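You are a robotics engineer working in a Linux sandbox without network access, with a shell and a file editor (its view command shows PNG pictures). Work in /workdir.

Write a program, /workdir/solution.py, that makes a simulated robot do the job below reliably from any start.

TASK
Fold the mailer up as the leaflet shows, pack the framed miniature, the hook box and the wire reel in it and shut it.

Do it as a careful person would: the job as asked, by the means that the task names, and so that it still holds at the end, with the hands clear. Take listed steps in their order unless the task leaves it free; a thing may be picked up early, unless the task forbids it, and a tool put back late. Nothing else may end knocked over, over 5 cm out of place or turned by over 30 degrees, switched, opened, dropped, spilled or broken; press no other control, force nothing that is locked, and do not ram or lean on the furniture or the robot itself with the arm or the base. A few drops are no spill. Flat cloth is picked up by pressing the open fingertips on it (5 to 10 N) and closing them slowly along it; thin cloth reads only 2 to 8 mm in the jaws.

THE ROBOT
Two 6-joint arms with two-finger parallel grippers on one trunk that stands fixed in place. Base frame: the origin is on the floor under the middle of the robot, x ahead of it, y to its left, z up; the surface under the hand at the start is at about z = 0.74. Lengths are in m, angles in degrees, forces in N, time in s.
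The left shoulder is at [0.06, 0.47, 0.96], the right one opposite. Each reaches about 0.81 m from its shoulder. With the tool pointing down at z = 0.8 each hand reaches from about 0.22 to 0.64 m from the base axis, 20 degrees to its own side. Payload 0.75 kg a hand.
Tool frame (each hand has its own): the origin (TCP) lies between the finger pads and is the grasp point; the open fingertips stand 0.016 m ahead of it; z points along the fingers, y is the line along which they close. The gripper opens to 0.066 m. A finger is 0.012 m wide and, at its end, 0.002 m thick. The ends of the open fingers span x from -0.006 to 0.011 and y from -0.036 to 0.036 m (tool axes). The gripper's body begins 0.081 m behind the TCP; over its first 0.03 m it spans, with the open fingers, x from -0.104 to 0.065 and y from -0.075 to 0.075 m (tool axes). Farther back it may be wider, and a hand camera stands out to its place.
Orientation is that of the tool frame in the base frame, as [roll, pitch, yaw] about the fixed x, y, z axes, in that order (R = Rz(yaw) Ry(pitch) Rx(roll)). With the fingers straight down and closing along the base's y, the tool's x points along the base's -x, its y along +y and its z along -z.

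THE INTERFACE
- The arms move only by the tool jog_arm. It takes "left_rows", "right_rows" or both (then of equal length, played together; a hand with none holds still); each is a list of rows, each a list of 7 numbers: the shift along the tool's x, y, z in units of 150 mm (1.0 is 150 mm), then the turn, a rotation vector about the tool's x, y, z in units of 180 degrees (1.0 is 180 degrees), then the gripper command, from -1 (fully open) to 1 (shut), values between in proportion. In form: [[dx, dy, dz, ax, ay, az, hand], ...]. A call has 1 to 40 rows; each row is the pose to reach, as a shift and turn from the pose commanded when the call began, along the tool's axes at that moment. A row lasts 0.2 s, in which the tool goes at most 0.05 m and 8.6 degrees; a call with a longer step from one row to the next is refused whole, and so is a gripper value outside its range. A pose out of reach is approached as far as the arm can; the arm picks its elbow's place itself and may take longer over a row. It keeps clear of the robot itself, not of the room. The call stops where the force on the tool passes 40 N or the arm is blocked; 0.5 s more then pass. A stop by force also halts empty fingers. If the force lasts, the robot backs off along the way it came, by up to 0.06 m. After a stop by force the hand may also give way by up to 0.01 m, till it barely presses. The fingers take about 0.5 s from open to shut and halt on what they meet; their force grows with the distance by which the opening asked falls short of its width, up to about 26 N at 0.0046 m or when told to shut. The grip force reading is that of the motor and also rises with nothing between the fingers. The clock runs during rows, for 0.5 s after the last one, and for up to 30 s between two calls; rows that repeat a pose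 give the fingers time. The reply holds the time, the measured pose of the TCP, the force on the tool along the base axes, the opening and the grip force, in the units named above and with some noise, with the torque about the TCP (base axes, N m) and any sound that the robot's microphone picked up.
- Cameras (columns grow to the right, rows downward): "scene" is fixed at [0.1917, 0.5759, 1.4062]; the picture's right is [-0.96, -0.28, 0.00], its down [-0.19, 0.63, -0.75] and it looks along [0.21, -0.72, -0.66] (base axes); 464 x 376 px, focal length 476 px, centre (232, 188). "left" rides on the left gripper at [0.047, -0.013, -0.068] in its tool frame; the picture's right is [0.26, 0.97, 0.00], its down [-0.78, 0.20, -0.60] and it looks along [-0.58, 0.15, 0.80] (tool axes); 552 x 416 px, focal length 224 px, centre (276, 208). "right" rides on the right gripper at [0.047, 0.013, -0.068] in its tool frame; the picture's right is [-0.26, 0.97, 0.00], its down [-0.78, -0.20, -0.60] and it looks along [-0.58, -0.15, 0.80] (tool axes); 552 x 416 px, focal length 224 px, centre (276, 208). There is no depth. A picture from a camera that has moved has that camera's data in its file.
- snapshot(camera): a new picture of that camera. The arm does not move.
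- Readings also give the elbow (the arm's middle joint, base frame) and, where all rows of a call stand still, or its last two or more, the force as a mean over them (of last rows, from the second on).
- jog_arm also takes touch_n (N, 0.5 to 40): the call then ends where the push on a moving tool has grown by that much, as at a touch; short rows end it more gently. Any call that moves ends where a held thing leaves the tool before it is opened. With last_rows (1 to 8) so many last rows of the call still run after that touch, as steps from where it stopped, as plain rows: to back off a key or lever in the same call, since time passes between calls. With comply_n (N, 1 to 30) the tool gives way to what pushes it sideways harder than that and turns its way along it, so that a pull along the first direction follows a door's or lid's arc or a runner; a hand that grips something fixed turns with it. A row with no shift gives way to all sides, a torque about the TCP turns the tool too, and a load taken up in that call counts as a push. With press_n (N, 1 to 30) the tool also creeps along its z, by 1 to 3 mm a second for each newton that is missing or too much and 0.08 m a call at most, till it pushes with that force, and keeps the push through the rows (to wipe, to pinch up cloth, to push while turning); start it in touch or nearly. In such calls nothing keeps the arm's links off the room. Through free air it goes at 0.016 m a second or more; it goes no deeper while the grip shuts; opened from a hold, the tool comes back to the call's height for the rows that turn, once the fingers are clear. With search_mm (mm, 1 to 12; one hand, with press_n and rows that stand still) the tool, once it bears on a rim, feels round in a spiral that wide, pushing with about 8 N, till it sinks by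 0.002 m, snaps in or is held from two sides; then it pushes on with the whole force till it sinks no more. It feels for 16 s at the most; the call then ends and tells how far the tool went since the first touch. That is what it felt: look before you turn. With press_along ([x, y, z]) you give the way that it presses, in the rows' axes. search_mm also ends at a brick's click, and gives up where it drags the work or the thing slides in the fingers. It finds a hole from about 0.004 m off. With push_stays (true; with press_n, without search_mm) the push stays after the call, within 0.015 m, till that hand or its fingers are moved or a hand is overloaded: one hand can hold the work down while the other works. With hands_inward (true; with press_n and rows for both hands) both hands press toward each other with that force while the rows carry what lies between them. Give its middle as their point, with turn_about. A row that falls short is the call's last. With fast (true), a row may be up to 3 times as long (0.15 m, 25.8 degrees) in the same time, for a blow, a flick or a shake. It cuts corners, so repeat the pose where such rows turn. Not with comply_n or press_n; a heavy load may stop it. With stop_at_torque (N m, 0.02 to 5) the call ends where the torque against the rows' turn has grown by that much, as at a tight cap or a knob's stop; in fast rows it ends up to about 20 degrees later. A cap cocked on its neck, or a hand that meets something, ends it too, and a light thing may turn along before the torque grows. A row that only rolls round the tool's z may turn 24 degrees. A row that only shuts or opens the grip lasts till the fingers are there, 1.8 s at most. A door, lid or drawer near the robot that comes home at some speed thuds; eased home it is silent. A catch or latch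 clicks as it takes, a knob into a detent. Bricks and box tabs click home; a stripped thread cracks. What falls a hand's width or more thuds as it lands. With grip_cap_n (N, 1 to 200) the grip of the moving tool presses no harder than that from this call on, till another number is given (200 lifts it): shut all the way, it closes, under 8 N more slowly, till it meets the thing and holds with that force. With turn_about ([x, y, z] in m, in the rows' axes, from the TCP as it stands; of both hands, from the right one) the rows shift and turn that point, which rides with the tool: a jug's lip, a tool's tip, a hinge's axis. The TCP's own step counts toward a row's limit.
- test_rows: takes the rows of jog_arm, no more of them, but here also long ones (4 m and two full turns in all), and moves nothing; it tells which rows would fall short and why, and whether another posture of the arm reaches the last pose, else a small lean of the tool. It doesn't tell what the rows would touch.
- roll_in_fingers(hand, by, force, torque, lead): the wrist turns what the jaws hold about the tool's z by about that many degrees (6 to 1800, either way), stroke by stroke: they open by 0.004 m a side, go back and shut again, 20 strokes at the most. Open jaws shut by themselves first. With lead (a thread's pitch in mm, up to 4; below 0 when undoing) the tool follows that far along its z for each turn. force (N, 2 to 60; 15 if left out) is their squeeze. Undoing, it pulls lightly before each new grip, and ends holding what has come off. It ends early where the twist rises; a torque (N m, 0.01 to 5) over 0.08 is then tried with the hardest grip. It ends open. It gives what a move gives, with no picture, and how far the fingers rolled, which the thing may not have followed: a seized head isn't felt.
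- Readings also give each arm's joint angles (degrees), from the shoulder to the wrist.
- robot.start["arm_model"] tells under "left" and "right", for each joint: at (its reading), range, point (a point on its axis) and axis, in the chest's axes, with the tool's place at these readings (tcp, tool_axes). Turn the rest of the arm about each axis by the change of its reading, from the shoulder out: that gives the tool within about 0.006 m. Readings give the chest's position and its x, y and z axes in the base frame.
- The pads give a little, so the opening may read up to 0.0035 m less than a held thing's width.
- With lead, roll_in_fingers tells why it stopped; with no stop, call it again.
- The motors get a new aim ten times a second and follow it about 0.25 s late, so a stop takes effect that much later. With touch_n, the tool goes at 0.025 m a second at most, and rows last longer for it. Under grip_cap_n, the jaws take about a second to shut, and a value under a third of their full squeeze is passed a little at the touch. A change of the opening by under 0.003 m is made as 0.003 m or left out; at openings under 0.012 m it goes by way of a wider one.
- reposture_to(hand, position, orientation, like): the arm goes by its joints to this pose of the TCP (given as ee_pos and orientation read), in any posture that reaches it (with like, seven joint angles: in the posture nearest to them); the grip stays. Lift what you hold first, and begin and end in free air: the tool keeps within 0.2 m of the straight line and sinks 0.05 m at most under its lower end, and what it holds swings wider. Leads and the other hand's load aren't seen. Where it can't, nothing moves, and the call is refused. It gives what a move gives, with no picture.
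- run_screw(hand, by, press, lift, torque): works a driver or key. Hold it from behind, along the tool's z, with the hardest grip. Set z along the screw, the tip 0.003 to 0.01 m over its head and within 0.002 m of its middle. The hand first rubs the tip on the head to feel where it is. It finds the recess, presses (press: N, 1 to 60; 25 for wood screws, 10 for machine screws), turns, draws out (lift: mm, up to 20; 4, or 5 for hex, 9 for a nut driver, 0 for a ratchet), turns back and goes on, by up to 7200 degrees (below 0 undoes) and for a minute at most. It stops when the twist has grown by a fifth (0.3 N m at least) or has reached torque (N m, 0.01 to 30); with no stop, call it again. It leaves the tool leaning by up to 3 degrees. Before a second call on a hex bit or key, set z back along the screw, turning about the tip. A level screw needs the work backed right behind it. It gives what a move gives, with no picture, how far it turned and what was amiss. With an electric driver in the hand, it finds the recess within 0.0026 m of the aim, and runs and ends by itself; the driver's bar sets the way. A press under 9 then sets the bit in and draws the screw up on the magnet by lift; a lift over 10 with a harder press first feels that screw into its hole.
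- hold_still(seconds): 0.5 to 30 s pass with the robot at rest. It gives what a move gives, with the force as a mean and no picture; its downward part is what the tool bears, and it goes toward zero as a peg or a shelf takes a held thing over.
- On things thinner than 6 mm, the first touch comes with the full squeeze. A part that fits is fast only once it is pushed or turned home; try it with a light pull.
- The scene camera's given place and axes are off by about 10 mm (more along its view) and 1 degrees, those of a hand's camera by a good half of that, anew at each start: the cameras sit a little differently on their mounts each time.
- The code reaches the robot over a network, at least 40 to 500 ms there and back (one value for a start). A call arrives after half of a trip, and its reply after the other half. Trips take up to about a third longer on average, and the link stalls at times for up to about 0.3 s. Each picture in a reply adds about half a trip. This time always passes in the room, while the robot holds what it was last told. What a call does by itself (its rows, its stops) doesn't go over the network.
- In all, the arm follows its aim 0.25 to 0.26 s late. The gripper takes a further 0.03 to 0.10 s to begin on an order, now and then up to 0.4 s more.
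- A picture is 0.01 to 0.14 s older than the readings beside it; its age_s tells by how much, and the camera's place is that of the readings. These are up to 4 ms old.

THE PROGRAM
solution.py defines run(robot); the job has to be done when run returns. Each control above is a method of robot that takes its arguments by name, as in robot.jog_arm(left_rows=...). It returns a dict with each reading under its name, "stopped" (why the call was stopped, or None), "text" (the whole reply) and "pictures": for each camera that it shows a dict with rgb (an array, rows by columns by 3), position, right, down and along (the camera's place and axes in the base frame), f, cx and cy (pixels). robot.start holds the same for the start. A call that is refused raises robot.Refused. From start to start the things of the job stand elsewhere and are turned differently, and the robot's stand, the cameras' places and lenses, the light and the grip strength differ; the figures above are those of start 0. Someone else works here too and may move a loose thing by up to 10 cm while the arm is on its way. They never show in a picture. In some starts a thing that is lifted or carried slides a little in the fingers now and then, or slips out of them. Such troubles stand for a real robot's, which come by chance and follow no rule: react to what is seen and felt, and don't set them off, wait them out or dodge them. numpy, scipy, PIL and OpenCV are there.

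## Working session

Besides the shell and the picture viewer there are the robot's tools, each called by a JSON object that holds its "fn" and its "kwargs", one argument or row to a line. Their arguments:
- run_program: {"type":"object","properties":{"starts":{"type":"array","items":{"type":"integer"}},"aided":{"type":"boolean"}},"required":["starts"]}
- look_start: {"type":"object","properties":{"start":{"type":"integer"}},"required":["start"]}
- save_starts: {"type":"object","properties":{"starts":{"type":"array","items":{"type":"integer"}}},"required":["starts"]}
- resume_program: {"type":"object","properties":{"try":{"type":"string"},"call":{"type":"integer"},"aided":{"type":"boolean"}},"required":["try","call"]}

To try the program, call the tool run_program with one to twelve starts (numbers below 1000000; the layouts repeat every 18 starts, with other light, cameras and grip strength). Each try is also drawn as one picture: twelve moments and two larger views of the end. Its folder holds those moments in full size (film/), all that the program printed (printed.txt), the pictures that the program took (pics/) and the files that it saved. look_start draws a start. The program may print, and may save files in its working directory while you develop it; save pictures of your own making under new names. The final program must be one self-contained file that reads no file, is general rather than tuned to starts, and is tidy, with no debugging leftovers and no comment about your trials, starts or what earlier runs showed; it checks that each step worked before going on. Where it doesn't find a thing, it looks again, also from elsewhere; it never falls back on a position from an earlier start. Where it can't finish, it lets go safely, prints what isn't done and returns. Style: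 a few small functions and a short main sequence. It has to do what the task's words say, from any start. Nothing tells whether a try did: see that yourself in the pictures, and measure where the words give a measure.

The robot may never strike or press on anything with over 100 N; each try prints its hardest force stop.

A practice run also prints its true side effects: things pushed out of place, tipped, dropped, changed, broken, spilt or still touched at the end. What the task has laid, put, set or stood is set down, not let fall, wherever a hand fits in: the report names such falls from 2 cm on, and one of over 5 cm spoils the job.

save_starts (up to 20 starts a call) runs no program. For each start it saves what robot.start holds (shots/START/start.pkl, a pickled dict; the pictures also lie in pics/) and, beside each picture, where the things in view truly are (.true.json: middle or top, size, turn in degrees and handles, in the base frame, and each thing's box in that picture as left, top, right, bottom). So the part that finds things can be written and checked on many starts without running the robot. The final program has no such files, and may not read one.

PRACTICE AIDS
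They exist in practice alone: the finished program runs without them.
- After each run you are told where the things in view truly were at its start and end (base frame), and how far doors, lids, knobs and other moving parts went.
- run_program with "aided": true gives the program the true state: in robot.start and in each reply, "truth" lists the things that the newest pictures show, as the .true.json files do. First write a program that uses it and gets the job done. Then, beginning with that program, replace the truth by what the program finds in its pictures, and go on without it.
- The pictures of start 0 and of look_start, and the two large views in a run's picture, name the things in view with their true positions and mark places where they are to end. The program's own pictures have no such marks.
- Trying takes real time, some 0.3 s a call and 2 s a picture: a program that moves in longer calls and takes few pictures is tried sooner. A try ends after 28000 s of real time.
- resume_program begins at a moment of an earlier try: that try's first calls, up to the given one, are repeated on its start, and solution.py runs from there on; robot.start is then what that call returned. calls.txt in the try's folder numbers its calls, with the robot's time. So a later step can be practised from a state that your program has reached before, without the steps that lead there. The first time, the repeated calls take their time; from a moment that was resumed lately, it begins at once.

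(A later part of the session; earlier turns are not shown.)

```bash
cd /workdir; cat src/p1.py
```

```text
"""Fold a roll-end mailer, pack three things in it and shut it.

Unless said otherwise, lengths are in mm and angles in degrees, in the mailer's frame: the origin lies on
the table under the middle of its base, x points toward the lid, y to the left and z up.
"""
from collections import namedtuple

import cv2
import numpy as np
from scipy.optimize import least_squares
from scipy.spatial.transform import Rotation

X, Y, Z = np.eye(3)
TABLE = 740.0
CARD = 3.0


class Trouble(Exception):
    """A step did not work."""


# ---------------------------------------------------------------- geometry

def vec(*values):
    return np.array(values, float)


def unit(v):
    return np.asarray(v, float) / np.linalg.norm(v)


def rot(axis, angle):
    return cv2.Rodrigues(unit(axis) * np.radians(angle))[0]


def polar(radius, angle):
    return radius * vec(np.cos(np.radians(angle)), np.sin(np.radians(angle)))


def placed(spot):
    """Axes and origin, in the base frame, of a frame that lies on the table at (x, y, yaw)."""
    return rot(Z, spot[2]), vec(spot[0], spot[1], TABLE)


# ---------------------------------------------------------------- the blank

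Panel = namedtuple('Panel', 'parent pivot axis outline')
SIDE_NAME = {1: 'left', -1: 'right'}
BASE_X, EAR_Y, WALL_Y, LID_Y = 54.0, 100.0, 99.7, 92.0
LID_HINGE, LID_LENGTH, WALL_HEIGHT = vec(54, 0, 65.1), 104.4, 66.0


def make_panels():
    """Each panel of the flat blank with its parent, its hinge and its outline (anticlockwise)."""
    def both(half):
        return half + [(x, -y) for x, y in half[::-1]]

    ear = [(56, 100), (56, 144), (60, 148), (100, 148), (113, 124), (114.5, 100)]
    wing = [(118, 92), (122, 105), (130, 117), (145, 132), (165, 146), (196, 146), (214, 92)]
    table = {'base': (None, (0, 0), (0, 1), both([(-54, 103.2), (54, 103.2)])),
             'front': ('base', (-54, 0), (0, 1), both([(-116.5, 100), (-54, 100)])),
             'back': ('base', (54, 0), (0, -1), both([(54, 100), (117.6, 100)])),
             'lid': ('back', (117.6, 0), (0, -1), both([(117.6, 92), (222, 92)])),
             'tuck': ('lid', (222, 0), (0, -1), both([(222, 89), (261, 89), (270, 86.6), (276.6, 80), (279, 71)]))}
    for s, side in SIDE_NAME.items():
        for name, parent, y, points in (
                ('outer wall', 'base', 103.2, [(-54.5, 103.2), (-54.5, 166.3), (54.5, 166.3), (54.5, 103.2)]),
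                ('wall top', side + ' outer wall', 166.3, [(-51, 166.3), (-51, 173.2), (51, 173.2), (51, 166.3)]),
                ('inner wall', side + ' wall top', 173.2, [(-51, 173.2), (-48, 234), (48, 234), (51, 173.2)]),
                ('front ear', 'front', 100, [(-x, y) for x, y in ear]),
                ('back ear', 'back', 100, ear),
                ('wing', 'lid', 92, wing)):
            table[f'{side} {name}'] = (parent, (0, s * y), (s, 0), [(x, s * y) for x, y in points])
    panels = {}
    for name, (parent, pivot, axis, points) in table.items():
        q = np.array(points, 'f4')
        q = q if cv2.contourArea(q, True) > 0 else q[::-1]
        panels[name] = Panel(parent, vec(*pivot, 0), vec(*axis, 0), np.c_[q, np.zeros(len(q))])
    return panels


PANELS = make_panels()


def panel_frames(angles):
    """For each panel, the turn and shift that take it from the flat blank to its place."""
    frames = {None: (np.eye(3), Z * CARD / 2)}
    for name, panel in PANELS.items():
        turn, (R, t) = rot(panel.axis, angles.get(name, 0.0)), frames[panel.parent]
        frames[name] = R @ turn, t + R @ (panel.pivot - turn @ panel.pivot)
    del frames[None]
    return frames


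# ---------------------------------------------------------------- the arms

UPPER, FORE, HAND, KINK = 305.9, 300.0, 199.7, np.radians(11.31)
TIP = vec(3, 0, 16)
OPEN = 66.0
DOWN = np.diag([-1.0, 1, -1])
GIVE = np.radians([0.6, 0.2, 0.27, 0.9, 0.55, 1.0]) / 1000
Way = namedtuple('Way', 'p R gap force', defaults=(None, None, (0, 0, 0)))


def about_y(a):
    return np.array([[np.cos(a), 0, np.sin(a)], [0, 1, 0], [-np.sin(a), 0, np.cos(a)]])


def about_z(a):
    return np.array([[np.cos(a), -np.sin(a), 0], [np.sin(a), np.cos(a), 0], [0, 0, 1]])


def links(q):
    """Points (from the shoulder) and axes of the six joints, and the tool's axes, at joint angles in radians."""
    waist = about_z(q[0])
    fore = waist @ about_y(q[1] + q[2])
    rolled = fore @ about_z(q[3])
    tool = rolled @ about_y(q[4]) @ about_z(q[5])
    elbow = UPPER * (waist @ about_y(q[1] + KINK))[:, 2]
    wrist = elbow + FORE * fore[:, 2]
    points = np.array([0 * Z, 0 * Z, elbow, wrist, wrist, wrist])
    return points, np.array([Z, waist[:, 1], waist[:, 1], fore[:, 2], rolled[:, 1], tool[:, 2]]), tool


def forward(side, q):
    points, _, tool = links(q)
    return vec(60, 470 * side, 960) + points[3] + HAND * tool[:, 2], tool


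def inverse(side, p, R):
    w = p - HAND * R[:, 2] - vec(60, 470 * side, 960)
    d = min(np.linalg.norm(w), UPPER + FORE - 0.001)
    waist, slope = np.arctan2(w[1], w[0]), np.arctan2(np.hypot(w[0], w[1]), w[2])
    upper = slope - np.arccos((UPPER ** 2 + d * d - FORE ** 2) / (2 * UPPER * d)) - KINK
    fore = slope + np.arccos((FORE ** 2 + d * d - UPPER ** 2) / (2 * FORE * d))
    M = (about_z(waist) @ about_y(fore)).T @ R
    return vec(waist, upper, fore - upper, np.arctan2(M[1, 2], M[0, 2]), np.arccos(np.clip(M[2, 2], -1, 1)),
               np.arctan2(M[2, 1], -M[2, 0]))


def loads(q):
    """Torque of the arm's weight on each joint, in N m."""
    points, axes, tool = links(q)
    elbow, wrist = points[2:4]
    mass = vec(0.79, 0.73, 0.115, 0.6)
    middles = np.array([0.68 * elbow, elbow + 190 * axes[3], wrist + 47 * axes[5], wrist + tool @ vec(-20, 0, 105)])
    moments = np.array([mass[k:] @ (middles[k:] - point) for k, point in zip((0, 0, 1, 2, 2, 3), points)])
    return 0.00981 * (moments[:, 0] * axes[:, 1] - moments[:, 1] * axes[:, 0])


def joint_room(q):
    """How far the joints are from their limits and from a straight wrist."""
    q = np.degrees(q)
    return min(70 - q[1], q[2] - 10, 126 - q[4], q[4] - 3, 175 - abs(q[3]), 175 - abs(q[5]))


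class Arm:
    """Moves the point between the fingertips, allowing for the joints' offsets, sag, friction and give."""

    def __init__(self, job, side):
        self.job, self.side, self.name = job, side, SIDE_NAME[side]
        self.offset, self.bend, self.shift = np.zeros(6), np.zeros(6), np.zeros(3)
        self.read(job.robot.start)
        self.gap = self.width
        self.rebase()
        self.goal, self.push = self.q, np.zeros(3)

    def read(self, reply):
        self.seen = (1000 * vec(*reply[self.name + '_ee_pos']),
                     Rotation.from_euler('xyz', reply[self.name + '_orientation'], degrees=True).as_matrix())
        self.q = inverse(self.side, *self.seen)
        self.width = 1000 * reply[self.name + '_width']
        self.force = vec(*reply[self.name + '_ft_force'])

    def rebase(self):
        """Take it that the arm is told to stay where it is."""
        self.aim, self.way = self.q, np.zeros(6)
        self.told = self.order(self.q)

    def order(self, q):
        """The pose to ask for so that the joints come to rest at q."""
        torque = loads(q)
        sag = vec(0, 0.2, -0.25, 0, -0.05, 0) + torque * [0, 0.129, 0.245, 0.7, 0.45, 0]
        friction = vec(0.28, 0.11, 0.3, 0.15, 0.17, 0.27) + abs(torque) * [0, 0.09, 0.065, 0, 0, 0]
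        return forward(self.side, q + np.radians(self.way * friction - sag))

    def pose(self, q=None):
        """Where the fingertips are at these joint readings."""
        q = self.q if q is None else q
        p, R = forward(self.side, q + self.offset + self.bend * loads(q))
        axes, origin = placed(self.job.spot)
        return axes.T @ (p + R @ TIP - self.shift - origin), axes.T @ R

    def joints(self, p, R, force=(0, 0, 0), spot=None):
        """Joint readings at which the fingertips are at p and push with that force."""
        axes, origin = placed(self.job.spot if spot is None else spot)
        q = inverse(self.side, axes @ (p - R @ TIP) + origin + self.shift, axes @ R)
        points, joint_axes, tool = links(q)
        levers = np.cross(joint_axes, points[3] + tool @ (TIP + HAND * Z) - points)
        return q - self.offset - self.bend * loads(q) + GIVE * (levers @ axes @ force)

    def hand(self, tilt=0, lean=0, spin=0):
        """Fingers down and closing along y, then spun, with the wrist tilted to its own side and leant to the front."""
        return rot(Y, -lean) @ rot(X, -self.side * tilt) @ DOWN @ rot(Z, spin)

    def lean_to_reach(self, p, tilt, least=0, spin=0):
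        """The least lean with which the arm reaches p with ease."""
        leans = range(least, 31, 2)
        return next((k for k in leans if self.joints(p, self.hand(tilt, k, spin))[1] < np.radians(63)), leans[-1])

    def go(self, *ways, step=25):
        """Straight lines through the waypoints; a waypoint keeps the last turn and gap unless it gives new ones."""
        last, rows = Way(*self.pose(self.goal), self.gap, self.push), []
        for way in (Way(*way) for way in ways):
            way = Way(vec(*way.p), last.R if way.R is None else way.R, last.gap if way.gap is None else way.gap,
                      vec(*way.force))
            turn = cv2.Rodrigues(last.R.T @ way.R)[0].ravel()
            n = int(max((np.linalg.norm(way.p - last.p) + 40 * np.linalg.norm(turn)) / step,
                        np.linalg.norm(way.force - last.force) / 3, np.degrees(np.linalg.norm(turn)) / 6) - 0.001) + 1
            for t in np.arange(1, n + 1) / n:
                rows.append((self.joints(last.p + t * (way.p - last.p), last.R @ cv2.Rodrigues(t * turn)[0],
                                         last.force + t * (way.force - last.force)), way.gap))
            last = way
        self.goal, self.gap, self.push = self.joints(last.p, last.R), last.gap, last.force
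        self.play(rows)

    def travel(self, p, R, gap=None):
        """Through free air, by the joints."""
        start, self.goal = self.aim, self.joints(vec(*p), R)
        self.gap, self.push = self.gap if gap is None else gap, np.zeros(3)
        path = [forward(self.side, start + (self.goal - start) * t) for t in np.linspace(0, 1, 11)]
        worst = max(max(np.linalg.norm(b[0] - a[0]) / 30, np.linalg.norm(b[1] - a[1]) / 0.18) for a, b in zip(path, path[1:]))
        n = int(10 * worst) + 1
        self.play([(start + (self.goal - start) * t, self.gap) for t in np.arange(1, n + 1) / n])

    def jaws(self, gap):
        self.gap = gap
        self.play([(self.aim, gap)])

    def play(self, rows):
        """Send rows of joint angles and gaps; carry on where the robot only stops because card gave way in the jaws."""
        while rows:
            (p0, R0), coded = self.told, []
            for q, gap in rows[:40]:
                self.way = np.clip(self.way + (q - self.aim) / np.radians(0.04), -1, 1)
                self.aim, self.told = q, self.order(q)
                turn = cv2.Rodrigues(R0.T @ self.told[1])[0].ravel()
                coded.append(np.r_[R0.T @ (self.told[0] - p0) / 150, turn / np.pi, 1 - 2 * gap / OPEN].round(7).tolist())
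            reply = self.job.call('jog_arm', **{self.name + '_rows': coded})
            stop = reply['stopped']
            if stop:
                self.job.recover(self)
                if 'left the tool' not in stop:
                    self.goal, self.push = self.q, np.zeros(3)
                    raise Trouble(f'the {self.name} arm was stopped: {stop}')
                rows = rows[int(stop.split('row ')[1].split()[0]) - 1:]
            elif 'out of reach' in reply['text']:
                self.settle()
                raise Trouble(f'the {self.name} arm does not reach')
            else:
                rows = rows[40:]

    def settle(self):
        """In free air: make sure of the pose that the robot holds as commanded."""
        self.rebase()
        self.goal, self.push = self.q, np.zeros(3)
        try:
            self.job.call('reposture_to', hand=self.name, position=(self.told[0] / 1000).tolist(),
                          orientation=Rotation.from_matrix(self.told[1]).as_euler('xyz', degrees=True).tolist())
        except self.job.robot.Refused:
            pass

    def lag(self):
        return self.pose()[0] - self.pose(self.goal)[0]

    def draw_back(self, distance=80, gap=None):
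        """Let go and back off along the fingers."""
        p, R = self.pose(self.goal)
        self.go((p, R))
        if gap is not None:
            self.jaws(gap)
        self.go((p - distance * R[:, 2], R), step=15)

    def park(self):
        """Up, and out to this arm's own side, where its camera has the mailer in view."""
        p, R = self.pose(self.goal)
        self.go((p, R), (vec(p[0], p[1], max(p[2], 130)), R))
        home = vec(-30, 200 * self.side, 170)
        self.travel(home, self.hand(24, self.lean_to_reach(home, 24, 6)), OPEN)
        if np.linalg.norm(self.lag()) > 3:
            self.settle()


class Job:
    """The robot, and what is known of the mailer."""

    def __init__(self, robot):
        self.robot, self.spot, self.angles, self.things, self.heard = robot, vec(350, -70, 0), {}, {}, ''
        self.arms = self.left, self.right = Arm(self, 1), Arm(self, -1)
        for arm in self.arms:
            arm.settle()

    def call(self, control, **arguments):
        reply = getattr(self.robot, control)(**arguments)
        for arm in self.arms:
            arm.read(reply)
        self.heard += ' '.join(line for line in reply['text'].splitlines() if 'heard' in line)
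        return reply

    def wait(self, seconds):
        self.call('hold_still', seconds=seconds)

    def other(self, arm):
        return self.left if arm is self.right else self.right

    def recover(self, stopped):
        """A stop takes the push off both arms: give it back to the one that holds the work."""
        for arm in self.arms:
            arm.rebase()
        holder = self.other(stopped)
        if holder.push.any():
            force, holder.push = holder.push, np.zeros(3)
            holder.go((*holder.pose(holder.goal), None, force))
```

```bash
cd /workdir; cat src/p3.py
```

```text
# ---------------------------------------------------------------- holding

def finger(p, R, gap, sign, force=(0, 0, 0)):
    """The waypoint that puts one fingertip (the one toward sign * tool y) at p."""
    return p - sign * gap / 2 * R[:, 1], R, gap, force


def press(arm, p, R, force):
    """Hold the card down with the shut fingertips."""
    arm.travel(vec(p[0], p[1], 125), R, 0)
    arm.go((p + 12 * Z,))
    arm.go((p,), (p, R, 0, -force * Z), step=5)
    if abs(arm.lag()[2]) > 7:
        raise Trouble('the fingertips do not rest on the card')


def hold_base(arm, x=-2, y=25):
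    p = vec(x, y * arm.side, CARD)
    press(arm, p, arm.hand(24, arm.lean_to_reach(p, 24, 6)), 17)


def pinch(arm, p, R, thickness, force=0):
    """Come along the fingers and take an upright piece of card between the pads; p is the grasp point."""
    p = p + 8 * R[:, 2]
    arm.travel(p - 70 * R[:, 2], R, thickness + 34)
    arm.go((p,), step=12)
    arm.jaws(thickness + 7)
    arm.jaws(0)
    if not thickness - 2.2 < arm.width < thickness + 3:
        raise Trouble('no card between the fingers')
    if force:
        arm.go((p, R, 0, -force * Z))


# ---------------------------------------------------------------- folding

def lift_flap(arm, hinge, radius, top, creep=0):
    """Raise a flap that lies flat by pushing on its edge with the outer finger; it keeps part of the bend."""
    s, out = arm.side, arm.side * Y
    lean = arm.lean_to_reach(hinge + out * (0.8 * radius - 33), 15)
    R, low = arm.hand(15, lean), 5 * np.sin(np.radians(lean))

    def at(r, angle, force=0, down=0, R=R):
        y, z = polar(r, angle)
        return finger(hinge + y * out + (z + low) * Z, R, OPEN, s, -force * unit(y * out + z * Z) - down * Z)

    arm.travel(at(radius + 6, 0)[0] + 100 * Z, R, OPEN)
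    arm.go((at(radius + 6, 0)[0] + 8 * Z,))
    arm.go(at(radius + 6, 0), at(radius + 5, 0, 0, 4), at(radius, 0, 7, 4), step=3)
    arm.go(*[at(radius - creep * a / top, a, 7) for a in np.linspace(0, top, 6)[1:]], step=4)
    arm.job.wait(3)
    arm.go(*[at(radius + 8, a) for a in (top, 0.6 * top, 0.3 * top)], at(radius + 8, 1.5, R=arm.hand(30, lean)), step=6)
    return lean


def over_bend(arm, arc, start, top):
    """Follow an arc of waypoints to the top angle, let the crease set, and ease off."""
    arm.go(*[arc(a) for a in np.linspace(start, top, 11)], step=8)
    arm.job.wait(6)
    arm.go(*[arc(a) for a in np.linspace(top, 75, 6)[1:]], step=10)


def fold_back_ear(arm):
    s = arm.side
    hinge = vec(80, s * EAR_Y, 0)
    lean = lift_flap(arm, hinge, 48, 40)
    end_lean = arm.lean_to_reach(hinge + vec(0, -50 * s, 20), 20)

    def arc(a):
        y, z = polar(36, a) + polar(CARD / 2, a - 90)
        R = arm.hand(np.interp(a, [45, 100], [32, 20]), np.interp(a, [15, 100], [lean, end_lean]))
        return finger(hinge + vec(0, s * y, z + CARD / 2), R, np.interp(a, [70, 110], [OPEN, 30]), s)

    arm.go(finger(hinge + vec(0, 40 * s, 1 + lean / 12), arm.hand(32, lean), OPEN, s), step=4)
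    over_bend(arm, arc, 15, 158)
    arm.park()


def ear_grasp(arm, back, lean, swing=0):
    """The grasp on a back ear when the back wall stands at that angle and the base is swung up about its front edge."""
    turn = rot(Y, -swing)
    x, z = polar(45, back + 38)
    R = turn @ arm.hand(0, lean)
    return vec(-BASE_X, 0, CARD / 2) + turn @ vec(2 * BASE_X + x, arm.side * EAR_Y, z), R


def steer_back_wall(arm, lean, *stages):
    """With an ear in the fingers, go through (back wall angle, swing) pairs; lean is the hand's with the wall flat."""
    ways = []
    for a, b in zip(stages, stages[1:]):
        for back, swing in np.linspace(a, b, 7)[1:]:
            p, R = ear_grasp(arm, back, lean + back, swing)
            ways.append((p + 8 * R[:, 2], R))
    arm.go(*ways, step=7)


def slide_to(arm, spot):
    """Slide the mailer, which this hand holds, to another spot on the table."""
    job, (p, R) = arm.job, arm.pose(arm.goal)
    axes, origin = placed(job.spot)
    ways = []
    for step in np.linspace(job.spot, spot, 5)[1:]:
        new_axes, new_origin = placed(step)
        ways.append((axes.T @ (new_axes @ p + new_origin - origin), axes.T @ new_axes @ R))
    arm.go(*ways, step=10)
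    job.spot = vec(*spot)


def crease_walls(job):
    """Start the back wall, move the blank within reach of both arms, and start the front wall by swinging the rest."""
    left, right = job.arms
    pinch(right, *ear_grasp(right, 0, -15), CARD)
    steer_back_wall(right, -15, (0, 0), (48, 0))
    job.wait(2)
    steer_back_wall(right, -15, (48, 0), (30, 0))
    slide_to(right, folding_spot(job))
    look(left, back=30)
    press(left, vec(-95, 40, CARD), left.hand(15, 0, 180), 17)
    steer_back_wall(right, -15, (30, 0), (8, 30), (4, 62))
    job.wait(5)
    steer_back_wall(right, -15, (4, 62), (10, 31))
    left.draw_back(110)
    left.park()
    steer_back_wall(right, -15, (10, 31), (30, 0), (62, 0))
    job.wait(5)
    steer_back_wall(right, -15, (62, 0), (37, 0))
    right.draw_back(60, 30)
    right.park()


def fold_front_wall(arm):
    def arc(a):
        x, z = polar(50, a) + polar(CARD / 2, a - 90)
        R = arm.hand(np.interp(a, [60, 120], [0, 20]), np.interp(a, [60, 110], [14, 0]), 90 * arm.side)
        return finger(vec(-BASE_X - x, 50 * arm.side, z + CARD / 2), R, np.interp(a, [60, 100], [OPEN, 30]), -arm.side)

    start = arm.job.angles['front'] - 14
    p, R = arc(start)[:2]
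    arm.travel(p + vec(-10, 0, 90), R, OPEN)
    arm.go((p + vec(-10, 0, 3),))
    over_bend(arm, arc, start, 170)
    arm.park()


def start_side_flap(arm):
    lift_flap(arm, vec(-2, 169 * arm.side, 0), 65, 62, creep=2)
    arm.park()


def hold_front_wall(arm, angle=85):
    x, z = polar(48, angle)
    pinch(arm, vec(-BASE_X - x, 55 * arm.side, z + CARD / 2), arm.hand(18, 90 - angle, 90 * arm.side), CARD, 10)


def fold_front_ear(arm):
    s = arm.side
    R = arm.hand(8, arm.lean_to_reach(vec(-35, 70 * s, 36), 8, 2))

    def arc(a):
        y, x = polar(34, a) + polar(12, a - 90)
        return vec(x - 58, s * (EAR_Y + y), 36), R, 0

    arm.travel(arc(-20)[0] + 85 * Z, R, 0)
    arm.go(arc(-20))
    over_bend(arm, arc, 0, 158)
    arm.park()


def raise_back_wall(arm):
    """The hand keeps its hold, for the wall would spring back."""
    back = arm.job.angles['back']
    pinch(arm, *ear_grasp(arm, back, -14), CARD)
    steer_back_wall(arm, -14 - back, (back, 0), (90, 0))


def raise_side_wall(arm):
    s = arm.side
    lean = arm.lean_to_reach(vec(-2, 200 * s, 20), 30)

    def at(y, z, tilt, least=0):
        return finger(vec(-2, s * y, z), arm.hand(tilt, max(least, lean)), OPEN, s)

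    arm.travel(*at(245, 100, 30)[:3])
    arm.go(at(243, 3, 30))
    path = [at(222, 8, 30), at(208, 27, 28), at(188, 46, 25), at(150, 68, 16, 8), at(115, 84, 8, 21), at(82, 82, 4, 24)]
    arm.go(*path, step=8)
    arm.job.wait(4)
    arm.go(path[4], path[3], at(175, 95, 5, 20), at(180, 140, 0, 20), step=10)


def crease_wall_top(arm):
    """Press the inner wall down right beside the wall top, or only the inner wall's own crease would bend."""
    R = arm.hand(5, 18, 90 * arm.side)

    def at(y, z, inward=0, down=0):
        return vec(-2, arm.side * y, z), R, 0, vec(0, -arm.side * inward, -down)

    arm.travel(*at(185, 130)[:3])
    arm.go(at(175, 55))
    arm.go(at(106, 77), at(103, 73), at(102, 68, 4, 6), at(100, 66.5, 8, 10), at(99, 66.5, 10, 14), at(99, 66.5, 10, 19), step=4)
    arm.job.wait(5)
    arm.go(at(100, 72), at(135, 80), at(175, 75), at(185, 130), step=12)


def roll_wall(arm):
    """Roll the inner wall over between the jaws, pinch the double wall and stroke down till the tabs click home."""
    s, job, R = arm.side, arm.job, arm.hand(0, 24)

    def outer(y, z, gap, tilt, lean=24):
        return finger(vec(-2, s * y, z), arm.hand(tilt, lean), gap, s)

    def middle(y, z, down=0):
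        return vec(-2, s * y, z), R, None, -down * Z

    lean = arm.lean_to_reach(vec(-2, 170 * s, 60), 20, 12)
    arm.travel(*outer(240, 110, OPEN, 20, lean)[:3])
    arm.go(outer(235, 46, OPEN, 20, lean))
    arm.go(outer(177, 54, OPEN, 20, max(lean, 16)), outer(137, 50, OPEN, 20, 23), outer(120, 50, 56, 20), outer(104, 51, 46, 20),
           outer(104, 43, 40, 14), outer(104, 32, 36, 6), outer(105, 20, 34, 0), step=6)
    for gap, y, z in ((25, 91, 21), (17, 95, 24), (8, 98.5, 28)):
        arm.go(middle(y, z), step=4)
        arm.jaws(gap)
    job.heard = ''
    for down in (14, 20, 24):
        arm.go(middle(WALL_Y, 28), middle(WALL_Y, 20, down), step=2)
        job.wait(1)
        if 'click' in job.heard:
            break
        arm.go(middle(WALL_Y, arm.pose()[0][2]))
        arm.jaws(13)
        arm.go(middle(WALL_Y - 0.5, 28), step=4)
        arm.jaws(8)
    z = arm.pose()[0][2]
    arm.go(middle(WALL_Y, z, 8))
    arm.jaws(0)
    arm.go(middle(WALL_Y, z, 10))
    return 'click' in job.heard


def hold_side_wall(arm):
    pinch(arm, vec(-22, arm.side * WALL_Y, 48), arm.hand(0, 24), 9.5, 10)


def press_wall_top(arm):
    p = vec(0, arm.side * (WALL_Y + 0.5), WALL_HEIGHT)
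    R = arm.hand(40, arm.lean_to_reach(p, 40, 10, 90 * arm.side), 90 * arm.side)
    arm.travel(p - 60 * R[:, 2], R, 0)
    arm.go((p + 10 * Z,))
    arm.go((p,), (p, R, 0, -13 * Z), step=4)


def let_go(arm):
    arm.draw_back(70, 34)
    arm.park()


# ---------------------------------------------------------------- the lid

def crease_tuck(arm):
    """Pinch the upright tuck flap at its corner and turn it about its crease."""
    hinge = LID_HINGE + LID_LENGTH * Z
    R = arm.hand(50, 0, 90 * arm.side)
    p = vec(0, 68 * arm.side, 36)
    pinch(arm, hinge + p, R, CARD)

    def arc(a):
        return hinge + rot(Y, -a) @ (p + 8 * R[:, 2]), rot(Y, -a) @ R

    arm.go(*[arc(a) for a in np.linspace(0, 100, 11)[1:]], step=8)
    arm.job.wait(4)
    arm.go(*[arc(a) for a in np.linspace(100, 60, 5)[1:]], step=8)
    arm.draw_back(70, 30)


def fold_wing(arm):
    s = arm.side

    def arc(a):
        y, x = polar(36, a) + polar(np.interp(a, [0, 60], [8, 3]), a - 90)
        R = arm.hand(50, np.interp(a, [0, 60, 160], [-12, 0, 30]))
        return vec(BASE_X - x, s * (LID_Y + y), 100), R, 0

    p, R = arc(-22)[:2]
    arm.travel(p + vec(0, 70 * s, 70), R, 0)
    arm.go((p + vec(0, 45 * s, 0),), arc(-22))
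    over_bend(arm, arc, 0, 158)
    arm.draw_back(70)
    arm.park()


def shut_lid(arm):
    """Cradle the lid's front edge between the fingers, squeeze the tuck flap in behind the front wall, and press."""
    s = arm.side

    def on_lid(lid, back=25):
        return LID_HINGE + rot(Y, -lid) @ vec(CARD / 2, 20 * s, LID_LENGTH - back)

    def push(lid, lean, gap=OPEN, down=0):
        return finger(on_lid(lid), arm.hand(12, lean, 90 * s), gap, s, -down * Z)

    def cradle(lid, tuck):
        front = LID_HINGE + rot(Y, -lid) @ (vec(0, 20 * s, LID_LENGTH) + rot(Y, -tuck) @ vec(CARD / 2, 0, 33))
        across = on_lid(lid) - front
        return push(lid, np.degrees(np.arctan2(across[2], across[0])), np.linalg.norm(across))

    p, R = push(-8, -8)[:2]
    arm.travel(p + vec(0, 0, 110), R, OPEN)
    arm.go((p,))
    arm.go(*[push(a, -8) for a in np.linspace(0, 40, 6)], step=6)
    arm.go(cradle(42, 62), cradle(45, 80), cradle(48, 96), cradle(52, 112), cradle(58, 114), cradle(66, 112), step=5)
    arm.go(push(68, 35, 55), push(74, 10), push(80, -10), push(90, -14), push(93, -14, down=4), step=5)
    arm.job.wait(10)
    arm.go(push(85, -14), push(70, -14), step=4)
    arm.park()
```

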